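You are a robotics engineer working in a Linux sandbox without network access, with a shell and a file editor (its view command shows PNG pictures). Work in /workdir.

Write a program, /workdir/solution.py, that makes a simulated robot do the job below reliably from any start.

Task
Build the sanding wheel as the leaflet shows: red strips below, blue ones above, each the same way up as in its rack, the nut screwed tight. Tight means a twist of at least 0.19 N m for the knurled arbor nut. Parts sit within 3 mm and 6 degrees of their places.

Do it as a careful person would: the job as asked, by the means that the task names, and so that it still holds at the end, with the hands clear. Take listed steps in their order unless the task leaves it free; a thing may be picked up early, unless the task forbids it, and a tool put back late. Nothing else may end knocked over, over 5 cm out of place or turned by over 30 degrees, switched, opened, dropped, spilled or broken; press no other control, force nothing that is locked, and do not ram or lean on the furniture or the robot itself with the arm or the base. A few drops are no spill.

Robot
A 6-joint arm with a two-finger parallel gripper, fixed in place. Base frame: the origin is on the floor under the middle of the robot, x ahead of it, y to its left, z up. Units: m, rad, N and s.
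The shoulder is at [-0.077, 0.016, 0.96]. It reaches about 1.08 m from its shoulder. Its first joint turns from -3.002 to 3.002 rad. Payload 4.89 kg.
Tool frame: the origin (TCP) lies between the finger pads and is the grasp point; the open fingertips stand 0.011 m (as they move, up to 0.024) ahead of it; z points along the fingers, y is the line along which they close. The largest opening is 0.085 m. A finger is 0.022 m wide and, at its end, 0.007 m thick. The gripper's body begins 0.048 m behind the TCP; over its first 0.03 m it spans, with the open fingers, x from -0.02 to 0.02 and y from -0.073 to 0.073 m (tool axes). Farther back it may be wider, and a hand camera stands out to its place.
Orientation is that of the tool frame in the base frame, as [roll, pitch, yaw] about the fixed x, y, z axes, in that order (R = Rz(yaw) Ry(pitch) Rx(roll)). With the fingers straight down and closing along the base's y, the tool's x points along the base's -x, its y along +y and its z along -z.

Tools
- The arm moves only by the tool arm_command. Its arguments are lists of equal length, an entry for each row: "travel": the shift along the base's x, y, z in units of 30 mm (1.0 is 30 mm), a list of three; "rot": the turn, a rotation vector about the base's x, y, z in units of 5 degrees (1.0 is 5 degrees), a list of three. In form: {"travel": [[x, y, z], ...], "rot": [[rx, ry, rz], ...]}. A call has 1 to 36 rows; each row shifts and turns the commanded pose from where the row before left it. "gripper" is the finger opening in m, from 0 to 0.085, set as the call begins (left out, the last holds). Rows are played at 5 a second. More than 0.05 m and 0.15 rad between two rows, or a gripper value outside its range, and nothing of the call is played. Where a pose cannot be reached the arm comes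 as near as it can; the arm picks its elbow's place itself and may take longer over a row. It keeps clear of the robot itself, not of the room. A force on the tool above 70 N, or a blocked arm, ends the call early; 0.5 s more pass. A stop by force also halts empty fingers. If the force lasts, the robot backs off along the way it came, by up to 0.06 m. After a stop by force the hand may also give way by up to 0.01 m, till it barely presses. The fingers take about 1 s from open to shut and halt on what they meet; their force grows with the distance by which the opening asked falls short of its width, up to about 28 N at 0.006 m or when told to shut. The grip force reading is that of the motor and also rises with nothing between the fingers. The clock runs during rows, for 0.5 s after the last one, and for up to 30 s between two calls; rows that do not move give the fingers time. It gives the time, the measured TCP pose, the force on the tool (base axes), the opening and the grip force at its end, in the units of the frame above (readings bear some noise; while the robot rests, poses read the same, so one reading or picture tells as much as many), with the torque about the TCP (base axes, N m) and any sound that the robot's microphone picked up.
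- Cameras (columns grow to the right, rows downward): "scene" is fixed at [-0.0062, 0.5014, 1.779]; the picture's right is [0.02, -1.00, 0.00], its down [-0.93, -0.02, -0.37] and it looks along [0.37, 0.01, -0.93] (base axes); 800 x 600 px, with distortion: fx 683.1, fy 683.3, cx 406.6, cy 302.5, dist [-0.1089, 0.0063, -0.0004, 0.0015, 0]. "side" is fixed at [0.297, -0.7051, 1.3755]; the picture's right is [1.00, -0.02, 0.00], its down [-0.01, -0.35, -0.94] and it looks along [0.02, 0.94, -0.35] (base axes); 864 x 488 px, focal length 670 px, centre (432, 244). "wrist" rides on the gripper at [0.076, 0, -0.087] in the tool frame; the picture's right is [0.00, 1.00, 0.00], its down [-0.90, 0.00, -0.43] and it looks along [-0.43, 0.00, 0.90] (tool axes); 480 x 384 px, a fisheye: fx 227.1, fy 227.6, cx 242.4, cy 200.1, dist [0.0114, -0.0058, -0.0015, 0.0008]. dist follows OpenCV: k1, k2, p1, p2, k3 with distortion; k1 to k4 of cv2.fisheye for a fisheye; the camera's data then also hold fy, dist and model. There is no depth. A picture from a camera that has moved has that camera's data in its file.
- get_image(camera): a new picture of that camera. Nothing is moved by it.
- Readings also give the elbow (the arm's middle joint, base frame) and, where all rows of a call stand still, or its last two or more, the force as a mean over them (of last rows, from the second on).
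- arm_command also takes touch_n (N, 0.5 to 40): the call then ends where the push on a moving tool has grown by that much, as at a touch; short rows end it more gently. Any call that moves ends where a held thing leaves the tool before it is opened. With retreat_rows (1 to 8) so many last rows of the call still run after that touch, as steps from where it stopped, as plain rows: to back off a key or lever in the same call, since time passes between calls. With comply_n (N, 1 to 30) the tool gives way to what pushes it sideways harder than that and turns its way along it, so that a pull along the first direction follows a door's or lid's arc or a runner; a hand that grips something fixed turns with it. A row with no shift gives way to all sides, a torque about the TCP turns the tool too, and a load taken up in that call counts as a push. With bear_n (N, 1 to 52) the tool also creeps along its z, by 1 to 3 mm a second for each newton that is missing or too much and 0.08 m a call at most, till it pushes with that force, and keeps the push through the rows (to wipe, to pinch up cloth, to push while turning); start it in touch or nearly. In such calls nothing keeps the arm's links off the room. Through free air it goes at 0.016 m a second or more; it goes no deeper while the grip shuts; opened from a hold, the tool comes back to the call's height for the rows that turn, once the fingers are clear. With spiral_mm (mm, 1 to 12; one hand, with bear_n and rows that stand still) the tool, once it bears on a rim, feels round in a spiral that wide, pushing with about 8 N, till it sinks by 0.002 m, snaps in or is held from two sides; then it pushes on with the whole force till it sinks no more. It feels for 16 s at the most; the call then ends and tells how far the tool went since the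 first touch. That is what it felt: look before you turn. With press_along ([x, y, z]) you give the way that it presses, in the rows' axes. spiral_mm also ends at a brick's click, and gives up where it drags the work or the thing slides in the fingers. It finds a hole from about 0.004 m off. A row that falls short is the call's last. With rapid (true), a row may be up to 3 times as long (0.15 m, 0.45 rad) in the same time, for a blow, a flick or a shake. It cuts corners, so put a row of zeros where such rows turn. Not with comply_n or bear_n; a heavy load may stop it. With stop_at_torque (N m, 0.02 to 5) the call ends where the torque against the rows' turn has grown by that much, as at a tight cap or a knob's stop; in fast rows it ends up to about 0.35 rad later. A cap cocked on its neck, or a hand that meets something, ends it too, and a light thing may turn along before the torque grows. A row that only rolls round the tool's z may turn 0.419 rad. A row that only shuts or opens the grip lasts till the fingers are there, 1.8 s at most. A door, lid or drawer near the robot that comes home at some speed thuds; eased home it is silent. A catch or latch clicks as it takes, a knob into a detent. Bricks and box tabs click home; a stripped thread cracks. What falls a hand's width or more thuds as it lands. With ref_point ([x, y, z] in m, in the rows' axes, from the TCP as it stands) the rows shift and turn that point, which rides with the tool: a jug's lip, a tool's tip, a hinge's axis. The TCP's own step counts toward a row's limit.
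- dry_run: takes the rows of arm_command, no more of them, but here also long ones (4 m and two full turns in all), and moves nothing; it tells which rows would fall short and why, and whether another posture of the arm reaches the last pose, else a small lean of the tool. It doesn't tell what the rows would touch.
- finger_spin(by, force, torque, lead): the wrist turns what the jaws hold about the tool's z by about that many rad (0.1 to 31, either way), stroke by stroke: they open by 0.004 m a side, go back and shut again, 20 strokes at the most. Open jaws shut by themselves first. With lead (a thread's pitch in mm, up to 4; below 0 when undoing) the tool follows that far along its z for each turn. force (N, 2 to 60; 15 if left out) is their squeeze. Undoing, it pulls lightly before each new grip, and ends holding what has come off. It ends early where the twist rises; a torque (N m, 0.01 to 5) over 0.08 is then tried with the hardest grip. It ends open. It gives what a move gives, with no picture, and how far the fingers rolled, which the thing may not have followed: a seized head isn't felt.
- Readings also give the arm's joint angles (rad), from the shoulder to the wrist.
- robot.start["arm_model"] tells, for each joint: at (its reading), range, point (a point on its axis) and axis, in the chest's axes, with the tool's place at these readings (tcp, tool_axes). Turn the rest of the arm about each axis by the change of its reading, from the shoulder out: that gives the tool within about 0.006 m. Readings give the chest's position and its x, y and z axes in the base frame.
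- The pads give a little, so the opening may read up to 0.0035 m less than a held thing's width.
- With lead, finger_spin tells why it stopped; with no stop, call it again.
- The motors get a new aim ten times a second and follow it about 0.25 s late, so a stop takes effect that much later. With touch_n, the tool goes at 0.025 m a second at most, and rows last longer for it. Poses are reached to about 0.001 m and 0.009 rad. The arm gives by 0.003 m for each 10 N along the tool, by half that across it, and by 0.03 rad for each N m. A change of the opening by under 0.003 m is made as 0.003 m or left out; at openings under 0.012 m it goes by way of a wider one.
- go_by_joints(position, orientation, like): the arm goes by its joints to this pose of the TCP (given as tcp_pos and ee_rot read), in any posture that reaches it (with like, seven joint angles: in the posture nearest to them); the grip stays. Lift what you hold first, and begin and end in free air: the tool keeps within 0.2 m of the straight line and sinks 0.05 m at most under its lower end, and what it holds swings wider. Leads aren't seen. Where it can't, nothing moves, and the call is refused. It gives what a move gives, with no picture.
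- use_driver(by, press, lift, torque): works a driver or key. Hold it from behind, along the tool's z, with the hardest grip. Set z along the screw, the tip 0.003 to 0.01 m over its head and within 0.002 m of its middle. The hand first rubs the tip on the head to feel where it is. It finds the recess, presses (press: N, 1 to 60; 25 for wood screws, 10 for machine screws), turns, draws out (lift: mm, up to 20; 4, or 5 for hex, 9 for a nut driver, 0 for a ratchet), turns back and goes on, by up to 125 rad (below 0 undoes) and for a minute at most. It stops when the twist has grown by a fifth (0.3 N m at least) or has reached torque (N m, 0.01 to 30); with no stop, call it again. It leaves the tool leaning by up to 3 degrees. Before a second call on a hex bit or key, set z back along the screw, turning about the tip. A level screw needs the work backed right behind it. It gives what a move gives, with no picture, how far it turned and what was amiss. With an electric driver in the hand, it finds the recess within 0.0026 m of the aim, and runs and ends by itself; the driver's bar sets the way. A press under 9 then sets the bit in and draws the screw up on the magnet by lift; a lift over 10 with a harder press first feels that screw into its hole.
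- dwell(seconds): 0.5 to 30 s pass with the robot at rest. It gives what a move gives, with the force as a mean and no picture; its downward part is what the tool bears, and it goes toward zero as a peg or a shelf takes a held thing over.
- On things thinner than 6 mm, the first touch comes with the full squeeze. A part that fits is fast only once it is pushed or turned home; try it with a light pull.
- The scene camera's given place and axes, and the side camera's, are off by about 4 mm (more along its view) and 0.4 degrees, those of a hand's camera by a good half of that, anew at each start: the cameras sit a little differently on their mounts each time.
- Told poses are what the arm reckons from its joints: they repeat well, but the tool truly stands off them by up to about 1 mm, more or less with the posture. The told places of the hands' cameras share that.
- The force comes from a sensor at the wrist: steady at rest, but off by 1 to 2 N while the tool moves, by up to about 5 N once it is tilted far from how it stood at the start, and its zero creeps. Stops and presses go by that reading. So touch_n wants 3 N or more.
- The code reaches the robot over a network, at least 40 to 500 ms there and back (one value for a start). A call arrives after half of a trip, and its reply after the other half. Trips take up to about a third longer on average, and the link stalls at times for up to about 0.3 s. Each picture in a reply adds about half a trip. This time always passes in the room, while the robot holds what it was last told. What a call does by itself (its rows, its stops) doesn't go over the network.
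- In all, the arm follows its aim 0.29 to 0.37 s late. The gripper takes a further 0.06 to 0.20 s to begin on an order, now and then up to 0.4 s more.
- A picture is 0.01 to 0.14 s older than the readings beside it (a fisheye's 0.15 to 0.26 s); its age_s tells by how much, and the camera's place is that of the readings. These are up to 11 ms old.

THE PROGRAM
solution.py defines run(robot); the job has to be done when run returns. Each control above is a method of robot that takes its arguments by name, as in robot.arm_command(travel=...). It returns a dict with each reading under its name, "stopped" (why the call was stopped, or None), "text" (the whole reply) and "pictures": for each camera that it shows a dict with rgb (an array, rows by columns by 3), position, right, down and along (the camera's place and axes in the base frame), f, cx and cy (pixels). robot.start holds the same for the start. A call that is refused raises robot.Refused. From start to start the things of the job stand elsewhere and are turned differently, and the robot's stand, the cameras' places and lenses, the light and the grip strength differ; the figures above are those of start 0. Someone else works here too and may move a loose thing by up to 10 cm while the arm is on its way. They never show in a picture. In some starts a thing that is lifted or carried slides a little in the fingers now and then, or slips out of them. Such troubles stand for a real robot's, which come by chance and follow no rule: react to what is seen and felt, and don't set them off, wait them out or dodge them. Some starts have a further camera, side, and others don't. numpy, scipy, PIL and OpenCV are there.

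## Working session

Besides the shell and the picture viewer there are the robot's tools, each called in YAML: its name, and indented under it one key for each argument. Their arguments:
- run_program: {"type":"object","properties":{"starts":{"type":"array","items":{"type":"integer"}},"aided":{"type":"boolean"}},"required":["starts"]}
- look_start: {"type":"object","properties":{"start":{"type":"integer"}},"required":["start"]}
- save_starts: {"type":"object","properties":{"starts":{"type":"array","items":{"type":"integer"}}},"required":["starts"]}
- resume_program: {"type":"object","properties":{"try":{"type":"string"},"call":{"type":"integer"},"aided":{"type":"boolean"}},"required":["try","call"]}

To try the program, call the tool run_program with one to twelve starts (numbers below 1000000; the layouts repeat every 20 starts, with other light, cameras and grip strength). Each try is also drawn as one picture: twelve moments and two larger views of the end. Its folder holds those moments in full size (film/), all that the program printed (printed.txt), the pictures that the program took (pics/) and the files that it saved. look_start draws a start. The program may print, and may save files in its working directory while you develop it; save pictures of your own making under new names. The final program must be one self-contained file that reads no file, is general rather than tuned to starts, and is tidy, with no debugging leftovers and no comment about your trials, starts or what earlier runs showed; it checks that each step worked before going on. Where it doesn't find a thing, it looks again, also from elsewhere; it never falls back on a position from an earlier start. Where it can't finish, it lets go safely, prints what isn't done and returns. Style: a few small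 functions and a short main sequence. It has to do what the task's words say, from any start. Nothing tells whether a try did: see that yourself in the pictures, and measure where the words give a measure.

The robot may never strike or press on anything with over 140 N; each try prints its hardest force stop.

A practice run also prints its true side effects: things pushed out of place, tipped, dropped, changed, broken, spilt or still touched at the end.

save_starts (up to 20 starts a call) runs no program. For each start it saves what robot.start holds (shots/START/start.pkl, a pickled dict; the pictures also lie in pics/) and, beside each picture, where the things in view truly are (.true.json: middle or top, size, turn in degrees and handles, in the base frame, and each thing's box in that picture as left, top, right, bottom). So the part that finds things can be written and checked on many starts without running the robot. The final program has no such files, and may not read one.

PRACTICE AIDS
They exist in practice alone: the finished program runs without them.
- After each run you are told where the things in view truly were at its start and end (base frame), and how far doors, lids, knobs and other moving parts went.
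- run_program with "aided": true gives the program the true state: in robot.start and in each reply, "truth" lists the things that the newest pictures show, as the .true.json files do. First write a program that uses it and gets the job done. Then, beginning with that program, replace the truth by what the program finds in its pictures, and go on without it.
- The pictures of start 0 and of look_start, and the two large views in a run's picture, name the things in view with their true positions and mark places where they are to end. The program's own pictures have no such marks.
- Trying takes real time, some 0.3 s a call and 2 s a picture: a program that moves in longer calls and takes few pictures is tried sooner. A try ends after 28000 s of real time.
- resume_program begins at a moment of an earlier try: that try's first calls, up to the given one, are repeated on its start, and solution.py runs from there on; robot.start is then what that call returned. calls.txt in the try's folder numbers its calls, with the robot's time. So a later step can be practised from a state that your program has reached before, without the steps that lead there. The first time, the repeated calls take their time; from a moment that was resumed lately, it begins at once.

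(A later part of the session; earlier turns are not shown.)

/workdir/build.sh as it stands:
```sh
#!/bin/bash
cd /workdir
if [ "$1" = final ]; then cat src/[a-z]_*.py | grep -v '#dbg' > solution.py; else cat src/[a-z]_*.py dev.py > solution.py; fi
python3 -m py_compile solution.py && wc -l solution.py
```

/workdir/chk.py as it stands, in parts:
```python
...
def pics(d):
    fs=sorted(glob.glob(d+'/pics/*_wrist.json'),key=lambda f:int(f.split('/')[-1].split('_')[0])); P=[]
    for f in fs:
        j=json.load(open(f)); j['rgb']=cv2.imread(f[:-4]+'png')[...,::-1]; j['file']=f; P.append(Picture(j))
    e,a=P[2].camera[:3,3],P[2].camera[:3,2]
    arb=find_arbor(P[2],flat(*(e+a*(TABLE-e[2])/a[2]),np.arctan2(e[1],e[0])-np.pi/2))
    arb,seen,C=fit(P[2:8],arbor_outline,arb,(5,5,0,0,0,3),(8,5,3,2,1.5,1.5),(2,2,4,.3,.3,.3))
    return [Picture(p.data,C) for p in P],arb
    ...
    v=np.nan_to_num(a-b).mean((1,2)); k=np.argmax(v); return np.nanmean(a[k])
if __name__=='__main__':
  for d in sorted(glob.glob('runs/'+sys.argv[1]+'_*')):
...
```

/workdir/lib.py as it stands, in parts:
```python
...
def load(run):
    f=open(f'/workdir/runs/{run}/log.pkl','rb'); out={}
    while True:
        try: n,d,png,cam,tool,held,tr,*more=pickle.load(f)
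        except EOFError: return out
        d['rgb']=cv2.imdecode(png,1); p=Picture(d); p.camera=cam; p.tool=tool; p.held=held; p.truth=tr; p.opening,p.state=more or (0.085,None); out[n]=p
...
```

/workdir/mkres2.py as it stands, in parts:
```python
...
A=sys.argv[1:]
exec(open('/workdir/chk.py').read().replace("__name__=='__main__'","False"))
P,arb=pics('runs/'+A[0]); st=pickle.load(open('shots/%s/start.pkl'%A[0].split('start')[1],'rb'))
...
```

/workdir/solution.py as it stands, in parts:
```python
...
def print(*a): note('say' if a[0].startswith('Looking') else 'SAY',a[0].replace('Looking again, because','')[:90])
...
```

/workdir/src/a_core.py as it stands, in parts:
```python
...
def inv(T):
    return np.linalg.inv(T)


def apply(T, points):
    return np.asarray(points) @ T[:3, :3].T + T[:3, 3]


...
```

```bash
cd /workdir && python3 - <<'E'
exec(open('/workdir/lib.py').read())
for r in ('050_start160','050_start161','050_start163','050_start218'):
    L=load(r); worst=0; 
    for p in (L.values() if isinstance(L,dict) else L):
        if p is None or not getattr(p,'truth',None): continue
        worst=max(worst,sum('strip' in x['name'] and x['tilt']>40 for x in p.truth))
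    print(r,'most strips lying at once:',worst)
E
./build.sh final && awk 'length>120' solution.py; grep -n -E "dbg|note\(|pickle|open\(" solution.py; diff final_041.py solution.py; cp solution.py final_051.py
```

```text
050_start160 most strips lying at once: 0
050_start161 most strips lying at once: 0
050_start163 most strips lying at once: 0
050_start218 most strips lying at once: 0
1502 solution.py
34a35
> HUB_WEIGHT = 1.1
568a570,573
>     def load(self):
>         """The downward force on the tool at rest."""
>         return -self.robot.dwell(seconds=2)["mean force"][2]
> 
1353a1359,1368
> def unwedge(arm, free_load):
>     """Draws a strip back a little; if it has tipped in the fingers and lifts the hub, turns it back till it is free."""
>     arm.rise(0.008, step=0.003)
>     for _ in range(4):
>         if arm.load() < free_load + HUB_WEIGHT / 2:
>             break
>         foot = arm.carried @ pose((0.002, 0, -0.031))
>         arm.go(foot @ pose(turn=(0, -3 * DEG, 0)) @ inv(foot) @ arm.tool)
> 
> 
1355c1370
<     """Lowers the strip into its slot, feeling round if it lands on the rim; tells whether it went right down."""
---
>     """Lowers the strip into its slot, feeling round if it lands on the rim."""
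1362a1378
>     free_load = arm.load()
1367,1368c1383,1384
<         arm.rise(hover + 0.002 - z, step=0.005)
<         return False
---
>         unwedge(arm, free_load)
>         raise Trouble(f"a {place.kind} strip did not go into its slot")
1371d1386
<     return True
1378,1379c1393
<     if not any(enter_slot(arm, bench, hub, place) for _ in range(2)):
<         raise Trouble(f"a {place.kind} strip did not go into its slot")
---
>     enter_slot(arm, bench, hub, place)
```

run_program:
  starts: [220,222,224,226,228,231,233,235,237,238]

```text
start 220: the program ran to its end; ended at 1105 s after 554 calls; force stops 0; side effects: none; picture: runs/051_start220/film.png
truly, at the start (base frame, m): flange disc middle [0.249, 0.616, 0.744], turned 27.0 degrees; flange disc middle [0.318, 0.532, 0.744], turned 100.0 degrees; flange disc middle [0.37, 0.449, 0.744], turned -15.0 degrees; slotted hub middle [0.112, 0.631, 0.758], turned -23.0 degrees; long sanding strip middle [0.276, 0.728, 0.763], turned 45.0 degrees; long sanding strip middle [0.303, 0.702, 0.763], turned 45.0 degrees; long sanding strip middle [0.33, 0.675, 0.763], turned 45.0 degrees; long sanding strip middle [0.356, 0.648, 0.763], turned 45.0 degrees; long sanding strip middle [0.383, 0.621, 0.763], turned 45.0 degrees; long sanding strip middle [0.41, 0.594, 0.763], turned 45.0 degrees; slotted hub middle [0.462, 0.24, 0.758], turned -13.0 degrees; short sanding strip middle [0.521, 0.459, 0.763], turned 43.0 degrees; short sanding strip middle [0.547, 0.431, 0.763], turned 43.0 degrees; short sanding strip middle [0.573, 0.404, 0.763], turned 43.0 degrees; short sanding strip middle [0.599, 0.376, 0.763], turned 43.0 degrees; short sanding strip middle [0.625, 0.349, 0.763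], turned 43.0 degrees
truly, at the end (base frame, m): flange disc middle [0.445, 0.502, 0.902], turned -19.0 degrees; flange disc middle [0.446, 0.502, 0.858], turned 10.0 degrees; flange disc middle [0.445, 0.502, 0.814], turned 120.0 degrees; slotted hub middle [0.445, 0.502, 0.88], turned -45.0 degrees; long sanding strip middle [0.458, 0.543, 0.835], turned 73.0 degrees; long sanding strip middle [0.487, 0.512, 0.835], turned 13.0 degrees; long sanding strip middle [0.416, 0.533, 0.835], turned 133.0 degrees; long sanding strip middle [0.404, 0.492, 0.835], turned -167.0 degrees; long sanding strip middle [0.434, 0.461, 0.835], turned -107.0 degrees; long sanding strip middle [0.475, 0.471, 0.835], turned -47.0 degrees; slotted hub middle [0.446, 0.502, 0.836], turned 13.0 degrees; short sanding strip middle [0.436, 0.467, 0.879], turned -105.0 degrees; short sanding strip middle [0.419, 0.527, 0.879], turned 135.0 degrees; short sanding strip middle [0.411, 0.492, 0.879], turned -165.0 degrees; short sanding strip middle [0.47, 0.476, 0.879], turned -45.0 degrees; short sanding strip middle [0.454, 0.537, 0.879], turned 75.0 degrees
The wheel is built and the nut is tight.

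start 222: the program ran to its end; ended at 941 s after 555 calls; force stops 0; side effects: none; picture: runs/051_start222/film.png
truly, at the start (base frame, m): flange disc middle [0.281, 0.607, 0.744], turned 13.0 degrees; flange disc middle [0.487, 0.4, 0.744], turned -20.0 degrees; flange disc middle [0.645, 0.294, 0.744], turned 35.0 degrees; slotted hub middle [0.383, 0.441, 0.758], turned 132.0 degrees; long sanding strip middle [0.347, 0.728, 0.763], turned 45.0 degrees; long sanding strip middle [0.373, 0.702, 0.763], turned 45.0 degrees; long sanding strip middle [0.4, 0.675, 0.763], turned 45.0 degrees; long sanding strip middle [0.427, 0.648, 0.763], turned 45.0 degrees; long sanding strip middle [0.454, 0.621, 0.763], turned 45.0 degrees; long sanding strip middle [0.481, 0.594, 0.763], turned 45.0 degrees; slotted hub middle [0.407, 0.538, 0.758], turned -41.0 degrees; short sanding strip middle [0.598, 0.468, 0.763], turned 44.0 degrees; short sanding strip middle [0.625, 0.44, 0.763], turned 44.0 degrees; short sanding strip middle [0.651, 0.413, 0.763], turned 44.0 degrees; short sanding strip middle [0.677, 0.385, 0.763], turned 44.0 degrees; short sanding strip middle [0.703, 0.358, 0.763], turned 44.0 degrees
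truly, at the end (base frame, m): flange disc middle [0.516, 0.502, 0.902], turned -31.0 degrees; flange disc middle [0.517, 0.502, 0.814], turned 71.0 degrees; flange disc middle [0.516, 0.502, 0.858], turned 20.0 degrees; slotted hub middle [0.516, 0.502, 0.88], turned 75.0 degrees; long sanding strip middle [0.527, 0.543, 0.835], turned 75.0 degrees; long sanding strip middle [0.558, 0.513, 0.835], turned 15.0 degrees; long sanding strip middle [0.486, 0.532, 0.835], turned 135.0 degrees; long sanding strip middle [0.475, 0.491, 0.835], turned -165.0 degrees; long sanding strip middle [0.505, 0.46, 0.835], turned -105.0 degrees; long sanding strip middle [0.547, 0.472, 0.835], turned -45.0 degrees; slotted hub middle [0.516, 0.502, 0.836], turned -105.0 degrees; short sanding strip middle [0.507, 0.467, 0.879], turned -105.0 degrees; short sanding strip middle [0.491, 0.527, 0.879], turned 135.0 degrees; short sanding strip middle [0.481, 0.493, 0.879], turned -165.0 degrees; short sanding strip middle [0.542, 0.477, 0.879], turned -45.0 degrees; short sanding strip middle [0.525, 0.537, 0.879], turned 75.0 degrees
The wheel is built and the nut is tight.

start 224: the program ran to its end; ended at 964 s after 557 calls; force stops 0; side effects: none; picture: runs/051_start224/film.png
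truly, at the start (base frame, m): flange disc middle [0.188, 0.578, 0.744], turned 87.0 degrees; flange disc middle [0.321, 0.434, 0.744], turned 123.0 degrees; flange disc middle [0.613, 0.207, 0.744], turned 116.0 degrees; slotted hub middle [0.529, 0.137, 0.758], turned 45.0 degrees; long sanding strip middle [0.236, 0.679, 0.763], turned 48.0 degrees; long sanding strip middle [0.264, 0.654, 0.763], turned 48.0 degrees; long sanding strip middle [0.293, 0.628, 0.763], turned 48.0 degrees; long sanding strip middle [0.321, 0.603, 0.763], turned 48.0 degrees; long sanding strip middle [0.349, 0.577, 0.763], turned 48.0 degrees; long sanding strip middle [0.377, 0.552, 0.763], turned 48.0 degrees; slotted hub middle [0.444, 0.314, 0.758], turned 168.0 degrees; short sanding strip middle [0.538, 0.396, 0.763], turned 45.0 degrees; short sanding strip middle [0.564, 0.369, 0.763], turned 45.0 degrees; short sanding strip middle [0.591, 0.342, 0.763], turned 45.0 degrees; short sanding strip middle [0.618, 0.316, 0.763], turned 45.0 degrees; short sanding strip middle [0.645, 0.289, 0.763], turned 45.0 degrees
truly, at the end (base frame, m): flange disc middle [0.445, 0.431, 0.902], turned 72.0 degrees; flange disc middle [0.445, 0.432, 0.814], turned 63.0 degrees; flange disc middle [0.445, 0.432, 0.858], turned 102.0 degrees; slotted hub middle [0.445, 0.432, 0.88], turned 76.0 degrees; long sanding strip middle [0.455, 0.474, 0.835], turned 76.0 degrees; long sanding strip middle [0.487, 0.443, 0.835], turned 16.0 degrees; long sanding strip middle [0.414, 0.461, 0.835], turned 136.0 degrees; long sanding strip middle [0.404, 0.419, 0.835], turned -164.0 degrees; long sanding strip middle [0.435, 0.39, 0.835], turned -104.0 degrees; long sanding strip middle [0.476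, 0.402, 0.835], turned -44.0 degrees; slotted hub middle [0.445, 0.432, 0.836], turned -164.0 degrees; short sanding strip middle [0.411, 0.422, 0.879], turned -164.0 degrees; short sanding strip middle [0.42, 0.457, 0.879], turned 135.0 degrees; short sanding strip middle [0.436, 0.397, 0.879], turned -104.0 degrees; short sanding strip middle [0.471, 0.406, 0.879], turned -44.0 degrees; short sanding strip middle [0.454, 0.467, 0.879], turned 75.0 degrees
The wheel is built and the nut is tight.

start 226: the program ran to its end; ended at 1251 s after 734 calls; force stops 0; side effects: none; picture: runs/051_start226/film.png
truly, at the start (base frame, m): flange disc middle [0.209, 0.439, 0.744], turned 53.0 degrees; flange disc middle [0.166, 0.54, 0.744], turned -38.0 degrees; flange disc middle [0.569, 0.124, 0.744], turned 175.0 degrees; slotted hub middle [0.407, 0.351, 0.758], turned -149.0 degrees; long sanding strip middle [0.254, 0.596, 0.763], turned 53.0 degrees; long sanding strip middle [0.284, 0.573, 0.763], turned 53.0 degrees; long sanding strip middle [0.314, 0.55, 0.763], turned 53.0 degrees; long sanding strip middle [0.345, 0.527, 0.763], turned 53.0 degrees; long sanding strip middle [0.375, 0.505, 0.763], turned 53.0 degrees; long sanding strip middle [0.405, 0.482, 0.763], turned 53.0 degrees; slotted hub middle [0.305, 0.409, 0.758], turned -115.0 degrees; short sanding strip middle [0.542, 0.344, 0.763], turned 32.0 degrees; short sanding strip middle [0.562, 0.311, 0.763], turned 32.0 degrees; short sanding strip middle [0.583, 0.279, 0.763], turned 32.0 degrees; short sanding strip middle [0.603, 0.247, 0.763], turned 32.0 degrees; short sanding strip middle [0.623, 0.215, 0.763], turned 32.0 degrees
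truly, at the end (base frame, m): flange disc middle [0.481, 0.396, 0.814], turned 7.0 degrees; flange disc middle [0.481, 0.396, 0.902], turned 65.0 degrees; flange disc middle [0.481, 0.396, 0.858], turned 179.0 degrees; slotted hub middle [0.481, 0.396, 0.836], turned 16.0 degrees; long sanding strip middle [0.491, 0.438, 0.835], turned 76.0 degrees; long sanding strip middle [0.522, 0.408, 0.835], turned 16.0 degrees; long sanding strip middle [0.45, 0.426, 0.835], turned 136.0 degrees; long sanding strip middle [0.44, 0.384, 0.835], turned -164.0 degrees; long sanding strip middle [0.47, 0.355, 0.835], turned -104.0 degrees; long sanding strip middle [0.512, 0.366, 0.835], turned -44.0 degrees; slotted hub middle [0.481, 0.396, 0.88], turned 134.0 degrees; short sanding strip middle [0.446, 0.387, 0.879], turned -166.0 degrees; short sanding strip middle [0.471, 0.361, 0.879], turned -106.0 degrees; short sanding strip middle [0.456, 0.422, 0.879], turned 134.0 degrees; short sanding strip middle [0.506, 0.37, 0.879], turned -46.0 degrees; short sanding strip middle [0.491, 0.43, 0.879], turned 74.0 degrees
Looking again, because the hub part is not in the fingers.
Looking again, because the hub part is not where it was.
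Looking again, because the blue part is not in the fingers.
Looking again, because the disc part is not in the fingers.
The wheel is built and the nut is tight.

start 228: the program ran to its end; ended at 1124 s after 646 calls; force stops 0; side effects: none; picture: runs/051_start228/film.png
truly, at the start (base frame, m): flange disc middle [0.314, 0.719, 0.744], turned 145.0 degrees; flange disc middle [0.493, 0.429, 0.744], turned 119.0 degrees; flange disc middle [0.601, 0.293, 0.744], turned 3.0 degrees; slotted hub middle [0.263, 0.636, 0.758], turned -96.0 degrees; long sanding strip middle [0.341, 0.811, 0.763], turned 46.0 degrees; long sanding strip middle [0.368, 0.784, 0.763], turned 46.0 degrees; long sanding strip middle [0.395, 0.758, 0.763], turned 46.0 degrees; long sanding strip middle [0.423, 0.731, 0.763], turned 46.0 degrees; long sanding strip middle [0.45, 0.705, 0.763], turned 46.0 degrees; long sanding strip middle [0.477, 0.679, 0.763], turned 46.0 degrees; slotted hub middle [0.39, 0.531, 0.758], turned 3.0 degrees; short sanding strip middle [0.569, 0.497, 0.763], turned 47.0 degrees; short sanding strip middle [0.596, 0.471, 0.763], turned 47.0 degrees; short sanding strip middle [0.624, 0.445, 0.763], turned 47.0 degrees; short sanding strip middle [0.652, 0.418, 0.763], turned 47.0 degrees; short sanding strip middle [0.679, 0.392, 0.763], turned 47.0 degrees
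truly, at the end (base frame, m): flange disc middle [0.516, 0.573, 0.902], turned -164.0 degrees; flange disc middle [0.516, 0.573, 0.814], turned 119.0 degrees; flange disc middle [0.516, 0.573, 0.858], turned 2.0 degrees; slotted hub middle [0.516, 0.572, 0.88], turned -166.0 degrees; long sanding strip middle [0.528, 0.614, 0.835], turned 75.0 degrees; long sanding strip middle [0.558, 0.584, 0.835], turned 15.0 degrees; long sanding strip middle [0.486, 0.603, 0.835], turned 135.0 degrees; long sanding strip middle [0.475, 0.561, 0.835], turned -165.0 degrees; long sanding strip middle [0.505, 0.531, 0.835], turned -105.0 degrees; long sanding strip middle [0.547, 0.542, 0.835], turned -45.0 degrees; slotted hub middle [0.517, 0.573, 0.836], turned -45.0 degrees; short sanding strip middle [0.491, 0.598, 0.879], turned 134.0 degrees; short sanding strip middle [0.481, 0.564, 0.879], turned -166.0 degrees; short sanding strip middle [0.506, 0.538, 0.879], turned -106.0 degrees; short sanding strip middle [0.541, 0.547, 0.879], turned -45.0 degrees; short sanding strip middle [0.526, 0.607, 0.879], turned 74.0 degrees
Looking again, because the fingers did not shut on the disc part.
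The wheel is built and the nut is tight.

start 231: the program ran to its end; ended at 1448 s after 742 calls; force stops 0; side effects: none; picture: runs/051_start231/film.png
truly, at the start (base frame, m): flange disc middle [0.273, 0.405, 0.744], turned 169.0 degrees; flange disc middle [0.074, 0.631, 0.744], turned -68.0 degrees; flange disc middle [0.516, 0.295, 0.744], turned 39.0 degrees; slotted hub middle [0.177, 0.51, 0.758], turned 125.0 degrees; long sanding strip middle [0.211, 0.652, 0.763], turned 46.0 degrees; long sanding strip middle [0.239, 0.625, 0.763], turned 46.0 degrees; long sanding strip middle [0.266, 0.599, 0.763], turned 46.0 degrees; long sanding strip middle [0.294, 0.573, 0.763], turned 46.0 degrees; long sanding strip middle [0.321, 0.547, 0.763], turned 46.0 degrees; long sanding strip middle [0.349, 0.521, 0.763], turned 46.0 degrees; slotted hub middle [0.436, 0.259, 0.758], turned -29.0 degrees; short sanding strip middle [0.502, 0.431, 0.763], turned 45.0 degrees; short sanding strip middle [0.529, 0.405, 0.763], turned 45.0 degrees; short sanding strip middle [0.556, 0.378, 0.763], turned 45.0 degrees; short sanding strip middle [0.583, 0.351, 0.763], turned 45.0 degrees; short sanding strip middle [0.61, 0.324, 0.763], turned 45.0 degrees
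truly, at the end (base frame, m): flange disc middle [0.41, 0.467, 0.814], turned 150.0 degrees; flange disc middle [0.411, 0.467, 0.902], turned -91.0 degrees; flange disc middle [0.41, 0.466, 0.858], turned 39.0 degrees; slotted hub middle [0.41, 0.467, 0.88], turned 77.0 degrees; long sanding strip middle [0.422, 0.508, 0.835], turned 75.0 degrees; long sanding strip middle [0.452, 0.477, 0.835], turned 15.0 degrees; long sanding strip middle [0.38, 0.498, 0.835], turned 135.0 degrees; long sanding strip middle [0.398, 0.426, 0.835], turned -105.0 degrees; long sanding strip middle [0.44, 0.436, 0.835], turned -45.0 degrees; long sanding strip middle [0.369, 0.456, 0.835], turned -165.0 degrees; slotted hub middle [0.41, 0.467, 0.836], turned -45.0 degrees; short sanding strip middle [0.376, 0.457, 0.879], turned -163.0 degrees; short sanding strip middle [0.384, 0.492, 0.879], turned 137.0 degrees; short sanding strip middle [0.402, 0.432, 0.879], turned -103.0 degrees; short sanding strip middle [0.436, 0.442, 0.879], turned -45.0 degrees; short sanding strip middle [0.418, 0.502, 0.879], turned 77.0 degrees
Looking again, because the disc part is not in the fingers.
Looking again, because a red strip did not go into its slot.
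Looking again, because the blue part is not in the fingers.
Looking again, because the disc part is not in the fingers.
The wheel is built and the nut is tight.

start 233: the program ran to its end; ended at 1201 s after 602 calls; force stops 0; side effects: none; picture: runs/051_start233/film.png
truly, at the start (base frame, m): flange disc middle [0.18, 0.611, 0.744], turned 115.0 degrees; flange disc middle [0.112, 0.682, 0.744], turned 49.0 degrees; flange disc middle [0.459, 0.281, 0.744], turned -28.0 degrees; slotted hub middle [0.245, 0.535, 0.758], turned -127.0 degrees; long sanding strip middle [0.205, 0.728, 0.763], turned 45.0 degrees; long sanding strip middle [0.232, 0.702, 0.763], turned 45.0 degrees; long sanding strip middle [0.259, 0.675, 0.763], turned 45.0 degrees; long sanding strip middle [0.286, 0.648, 0.763], turned 45.0 degrees; long sanding strip middle [0.313, 0.621, 0.763], turned 45.0 degrees; long sanding strip middle [0.34, 0.594, 0.763], turned 45.0 degrees; slotted hub middle [0.363, 0.37, 0.758], turned -133.0 degrees; short sanding strip middle [0.467, 0.467, 0.763], turned 45.0 degrees; short sanding strip middle [0.494, 0.44, 0.763], turned 45.0 degrees; short sanding strip middle [0.521, 0.413, 0.763], turned 45.0 degrees; short sanding strip middle [0.547, 0.386, 0.763], turned 45.0 degrees; short sanding strip middle [0.574, 0.359, 0.763], turned 45.0 degrees
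truly, at the end (base frame, m): flange disc middle [0.375, 0.502, 0.814], turned 95.0 degrees; flange disc middle [0.375, 0.503, 0.902], turned -160.0 degrees; flange disc middle [0.375, 0.502, 0.858], turned 34.0 degrees; slotted hub middle [0.374, 0.502, 0.88], turned -164.0 degrees; long sanding strip middle [0.386, 0.544, 0.835], turned 75.0 degrees; long sanding strip middle [0.416, 0.514, 0.835], turned 15.0 degrees; long sanding strip middle [0.344, 0.533, 0.835], turned 135.0 degrees; long sanding strip middle [0.333, 0.492, 0.835], turned -165.0 degrees; long sanding strip middle [0.364, 0.461, 0.835], turned -105.0 degrees; long sanding strip middle [0.405, 0.472, 0.835], turned -45.0 degrees; slotted hub middle [0.375, 0.502, 0.836], turned -105.0 degrees; short sanding strip middle [0.34, 0.492, 0.879], turned -164.0 degrees; short sanding strip middle [0.348, 0.527, 0.879], turned 136.0 degrees; short sanding strip middle [0.366, 0.467, 0.879], turned -104.0 degrees; short sanding strip middle [0.401, 0.478, 0.879], turned -43.0 degrees; short sanding strip middle [0.383, 0.537, 0.879], turned 74.0 degrees
Looking again, because the disc part is not in the fingers.
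The wheel is built and the nut is tight.

start 235: the program ran to its end; ended at 1044 s after 579 calls; force stops 0; side effects: none; picture: runs/051_start235/film.png
truly, at the start (base frame, m): flange disc middle [0.263, 0.552, 0.744], turned -72.0 degrees; flange disc middle [0.291, 0.655, 0.744], turned -53.0 degrees; flange disc middle [0.516, 0.316, 0.744], turned 118.0 degrees; slotted hub middle [0.138, 0.717, 0.758], turned 84.0 degrees; long sanding strip middle [0.263, 0.801, 0.763], turned 46.0 degrees; long sanding strip middle [0.29, 0.774, 0.763], turned 46.0 degrees; long sanding strip middle [0.318, 0.748, 0.763], turned 46.0 degrees; long sanding strip middle [0.345, 0.721, 0.763], turned 46.0 degrees; long sanding strip middle [0.372, 0.695, 0.763], turned 46.0 degrees; long sanding strip middle [0.399, 0.668, 0.763], turned 46.0 degrees; slotted hub middle [0.473, 0.484, 0.758], turned -140.0 degrees; short sanding strip middle [0.538, 0.538, 0.763], turned 45.0 degrees; short sanding strip middle [0.564, 0.511, 0.763], turned 45.0 degrees; short sanding strip middle [0.591, 0.484, 0.763], turned 45.0 degrees; short sanding strip middle [0.618, 0.457, 0.763], turned 45.0 degrees; short sanding strip middle [0.645, 0.43, 0.763], turned 45.0 degrees
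truly, at the end (base frame, m): flange disc middle [0.445, 0.573, 0.858], turned -148.0 degrees; flange disc middle [0.445, 0.573, 0.814], turned 151.0 degrees; flange disc middle [0.445, 0.573, 0.902], turned 134.0 degrees; slotted hub middle [0.446, 0.573, 0.88], turned 73.0 degrees; long sanding strip middle [0.457, 0.614, 0.835], turned 75.0 degrees; long sanding strip middle [0.487, 0.583, 0.835], turned 15.0 degrees; long sanding strip middle [0.415, 0.603, 0.835], turned 135.0 degrees; long sanding strip middle [0.404, 0.561, 0.835], turned -165.0 degrees; long sanding strip middle [0.434, 0.531, 0.835], turned -105.0 degrees; long sanding strip middle [0.476, 0.542, 0.835], turned -45.0 degrees; slotted hub middle [0.445, 0.573, 0.836], turned 15.0 degrees; short sanding strip middle [0.411, 0.564, 0.879], turned -167.0 degrees; short sanding strip middle [0.421, 0.599, 0.879], turned 133.0 degrees; short sanding strip middle [0.436, 0.538, 0.879], turned -106.0 degrees; short sanding strip middle [0.471, 0.547, 0.879], turned -47.0 degrees; short sanding strip middle [0.456, 0.607, 0.879], turned 73.0 degrees
Looking again, because the disc part is not where it was.
The wheel is built and the nut is tight.

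start 237: the program ran to its end; ended at 1207 s after 627 calls; force stops 0; side effects: none; picture: runs/051_start237/film.png
truly, at the start (base frame, m): flange disc middle [0.234, 0.612, 0.744], turned -63.0 degrees; flange disc middle [0.271, 0.489, 0.744], turned 119.0 degrees; flange disc middle [0.536, 0.228, 0.744], turned 58.0 degrees; slotted hub middle [0.43, 0.777, 0.758], turned -74.0 degrees; long sanding strip middle [0.243, 0.724, 0.763], turned 51.0 degrees; long sanding strip middle [0.272, 0.7, 0.763], turned 51.0 degrees; long sanding strip middle [0.302, 0.676, 0.763], turned 51.0 degrees; long sanding strip middle [0.331, 0.652, 0.763], turned 51.0 degrees; long sanding strip middle [0.361, 0.628, 0.763], turned 51.0 degrees; long sanding strip middle [0.39, 0.604, 0.763], turned 51.0 degrees; slotted hub middle [0.464, 0.283, 0.758], turned -151.0 degrees; short sanding strip middle [0.548, 0.465, 0.763], turned 41.0 degrees; short sanding strip middle [0.573, 0.436, 0.763], turned 41.0 degrees; short sanding strip middle [0.597, 0.408, 0.763], turned 41.0 degrees; short sanding strip middle [0.622, 0.379, 0.763], turned 41.0 degrees; short sanding strip middle [0.647, 0.35, 0.763], turned 41.0 degrees
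truly, at the end (base frame, m): flange disc middle [0.445, 0.502, 0.858], turned -108.0 degrees; flange disc middle [0.445, 0.502, 0.814], turned 101.0 degrees; flange disc middle [0.446, 0.502, 0.902], turned 57.0 degrees; slotted hub middle [0.446, 0.502, 0.88], turned -166.0 degrees; long sanding strip middle [0.456, 0.544, 0.835], turned 75.0 degrees; long sanding strip middle [0.487, 0.513, 0.835], turned 15.0 degrees; long sanding strip middle [0.415, 0.533, 0.835], turned 135.0 degrees; long sanding strip middle [0.404, 0.491, 0.835], turned -165.0 degrees; long sanding strip middle [0.434, 0.46, 0.835], turned -105.0 degrees; long sanding strip middle [0.476, 0.472, 0.835], turned -45.0 degrees; slotted hub middle [0.445, 0.502, 0.836], turned -105.0 degrees; short sanding strip middle [0.411, 0.493, 0.879], turned -165.0 degrees; short sanding strip middle [0.42, 0.527, 0.879], turned 135.0 degrees; short sanding strip middle [0.436, 0.467, 0.879], turned -106.0 degrees; short sanding strip middle [0.471, 0.476, 0.879], turned -46.0 degrees; short sanding strip middle [0.455, 0.537, 0.879], turned 74.0 degrees
Looking again, because the blue part is not in the fingers.
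The wheel is built and the nut is tight.

start 238: the program ran to its end; ended at 1145 s after 693 calls; force stops 0; side effects: none; picture: runs/051_start238/film.png
truly, at the start (base frame, m): flange disc middle [0.563, 0.134, 0.744], turned 174.0 degrees; flange disc middle [0.475, 0.265, 0.744], turned -148.0 degrees; flange disc middle [0.47, -0.03, 0.744], turned -20.0 degrees; slotted hub middle [0.572, -0.05, 0.758], turned 32.0 degrees; long sanding strip middle [0.588, 0.397, 0.763], turned 14.0 degrees; long sanding strip middle [0.598, 0.36, 0.763], turned 14.0 degrees; long sanding strip middle [0.607, 0.323, 0.763], turned 14.0 degrees; long sanding strip middle [0.616, 0.286, 0.763], turned 14.0 degrees; long sanding strip middle [0.626, 0.249, 0.763], turned 14.0 degrees; long sanding strip middle [0.635, 0.212, 0.763], turned 14.0 degrees; slotted hub middle [0.451, 0.071, 0.758], turned 44.0 degrees; short sanding strip middle [0.66, 0.0, 0.763], turned 0.0 degrees; short sanding strip middle [0.66, -0.038, 0.763], turned 0.0 degrees; short sanding strip middle [0.66, -0.076, 0.763], turned 0.0 degrees; short sanding strip middle [0.66, -0.114, 0.763], turned 0.0 degrees; short sanding strip middle [0.66, -0.152, 0.763], turned 0.0 degrees
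truly, at the end (base frame, m): flange disc middle [0.62, 0.091, 0.814], turned 8.0 degrees; flange disc middle [0.62, 0.09, 0.902], turned 167.0 degrees; flange disc middle [0.62, 0.09, 0.858], turned -20.0 degrees; slotted hub middle [0.62, 0.09, 0.836], turned 30.0 degrees; long sanding strip middle [0.657, 0.112, 0.835], turned 30.0 degrees; long sanding strip middle [0.657, 0.068, 0.835], turned -30.0 degrees; long sanding strip middle [0.62, 0.133, 0.835], turned 90.0 degrees; long sanding strip middle [0.582, 0.111, 0.835], turned 150.0 degrees; long sanding strip middle [0.582, 0.069, 0.835], turned -150.0 degrees; long sanding strip middle [0.62, 0.047, 0.835], turned -90.0 degrees; slotted hub middle [0.62, 0.09, 0.88], turned 91.0 degrees; short sanding strip middle [0.589, 0.072, 0.879], turned -149.0 degrees; short sanding strip middle [0.619, 0.126, 0.879], turned 91.0 degrees; short sanding strip middle [0.588, 0.107, 0.879], turned 151.0 degrees; short sanding strip middle [0.62, 0.054, 0.879], turned -89.0 degrees; short sanding strip middle [0.651, 0.109, 0.879], turned 31.0 degrees
Looking again, because the nut part is not in the fingers.
Looking again, because the nut part is not where it was.
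The wheel is built and the nut is tight.
```

```bash
cd /workdir && cmp solution.py runs/051_start220/solution.py && echo same && python3 mont.py 051 >/dev/null && python3 chk.py 051; cat runs/051_start*/printed.txt | sort | uniq -c
```

```text
same
051_start220 | red -1.2 -1.2 -2.8 -1.2 -1.2 -1.2 up:yyyyyy | blue -1.2 -2.2  0.8  1.8  1.8 -0.2 up:yyyyyy | nut [-0.1 -0.1  0.1]
051_start222 | red  0.6  0.1 -0.4  0.1  1.1  1.6 up:yyyyyy | blue  1.9 -1.6 -0.1 -0.6  0.4  2.9 up:yyyyyy | nut [0.1 0.1 0.1]
051_start224 | red  1.2  1.2  1.8  1.2  1.2  1.2 up:yyyyyy | blue  0.9  2.4  1.4  0.4 -0.1  0.4 up:yyyyyy | nut [ 0.5 -0.1 -0.3]
051_start226 | red  1.2  0.2  1.2  2.2  1.2  0.8 up:yyyyyy | blue -1.0 -2.5 -1.0 -1.0 -1.0 -1.0 up:yyyyyy | nut [ 0.1 -0.5  0.1]
051_start228 | red  0.6  0.1 -0.9  0.1  1.6  0.6 up:yyyyyy | blue  0.9 -3.1 -1.1 -0.6 -0.1 -0.1 up:yyyyyy | nut [-0.2 -0.5  0.5]
051_start231 | red  0.2 -1.2 -0.8 -0.8  0.8  0.2 up:yyyyyy | blue  1.0  4.5  2.5  1.5  1.0  2.5 up:yyyyyy | nut [-0.  -0.2  0.2]
051_start233 | red  0.8  1.2  1.2 -0.8 -1.8 -0.2 up:yyyyyy | blue  3.2 -2.8  1.2  1.8  0.8  1.2 up:yyyyyy | nut [ 0.  -0.2  0.3]
051_start235 | red -0.5 -1.0  1.0  0.5  0.5 -1.0 up:yyyyyy | blue -1.1 -3.6 -1.6 -0.6 -0.6 -0.6 up:yyyyyy | nut [ 0.  -0.4  0.7]
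051_start237 | red  0.1 -0.9  0.6 -0.4  0.6  0.6 up:yyyyyy | blue  0.2 -2.8 -1.2  0.2  0.8  1.8 up:yyyyyy | nut [-0.1 -0.1 -0. ]
051_start238 | red -0.6 -1.1  0.9 -0.1  0.9  0.4 up:yyyyyy | blue  0.8 -1.8  0.8  0.8  2.8  1.8 up:yyyyyy | nut [ 0.3 -0.2 -0.2]
      1 Looking again, because a red strip did not go into its slot.
      3 Looking again, because the blue part is not in the fingers.
      4 Looking again, because the disc part is not in the fingers.
      1 Looking again, because the disc part is not where it was.
      1 Looking again, because the fingers did not shut on the disc part.
      1 Looking again, because the hub part is not in the fingers.
      1 Looking again, because the hub part is not where it was.
      1 Looking again, because the nut part is not in the fingers.
      1 Looking again, because the nut part is not where it was.
     10 The wheel is built and the nut is tight.
```

View /workdir/v/a.png

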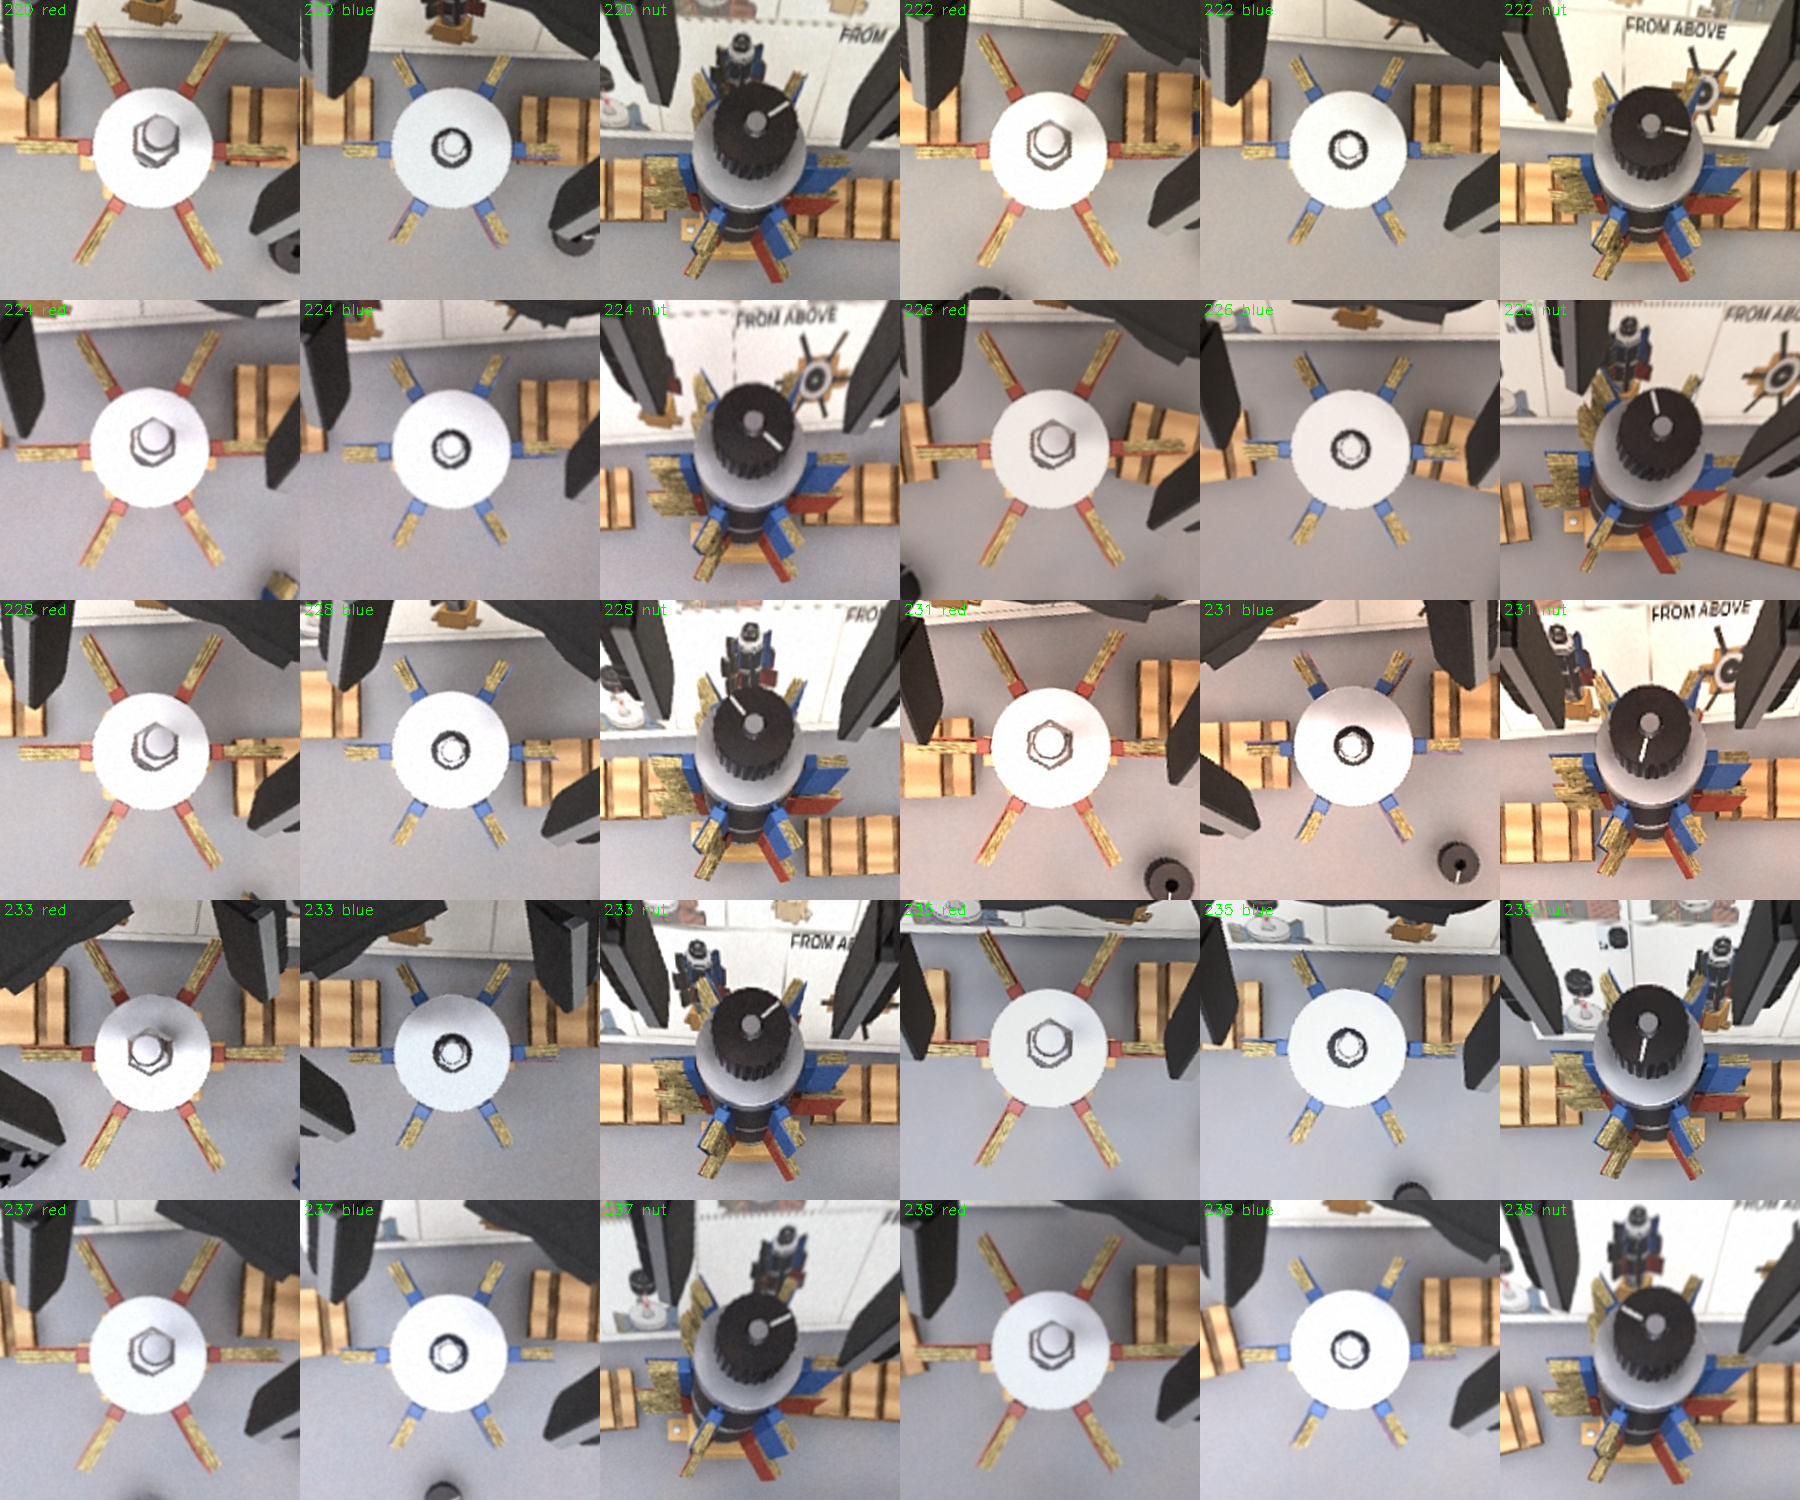

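```bash
cd /workdir && python3 - <<'E'
exec(open('/workdir/chk.py').read().replace("__name__=='__main__'","False"))
T=[]
for s in (226,228,231,233,235,237,238):
    P,arb=pics('runs/051_start%d'%s); e=np.array([apply(inv(arb),p.camera[:3,3]) for p in P])
    ks=[k for k in range(11,len(P)-3) if e[k,2]>0.42 and abs(e[k,0])<0.02 and e[k,1]<0]
    for k in ks:
        im=cv2.resize(P[k].data['rgb'][0:200,80:400],(400,250)); cv2.putText(im,'%d p%d'%(s,k),(5,18),0,.6,(0,255,0),2); T.append(im)
while len(T)%4: T.append(0*T[0])
cv2.imwrite('v/b.png',np.vstack([np.hstack(T[i:i+4]) for i in range(0,len(T),4)])[...,::-1])
E
```

```text
(no output)
```

View /workdir/v/b.png

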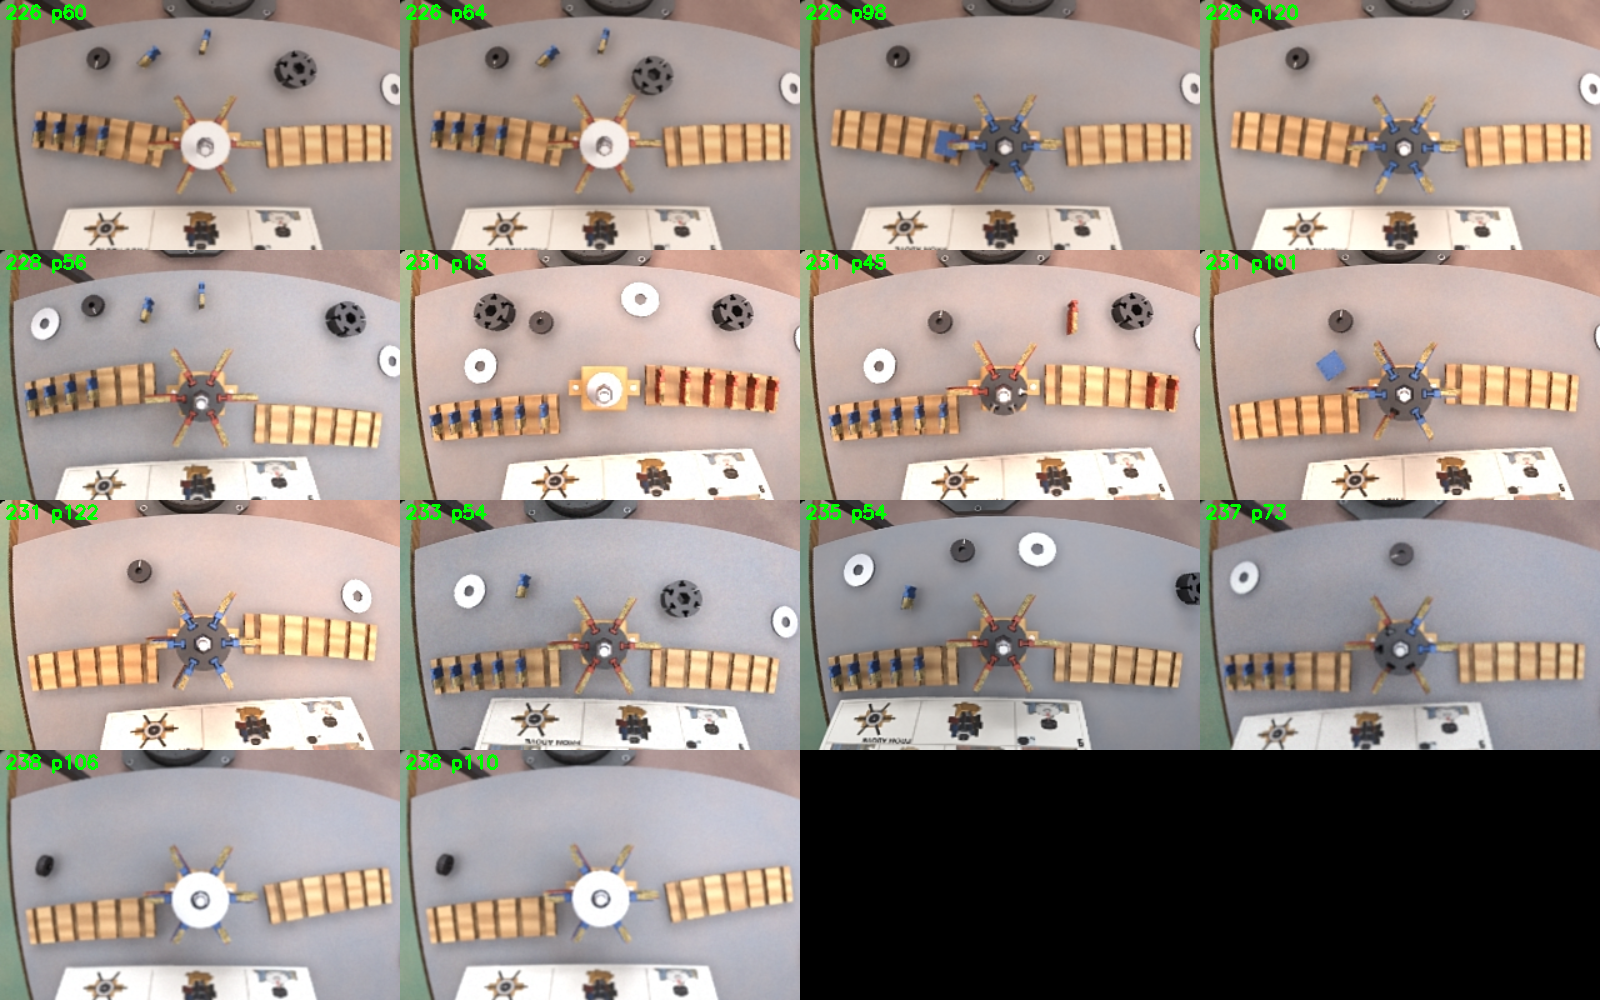

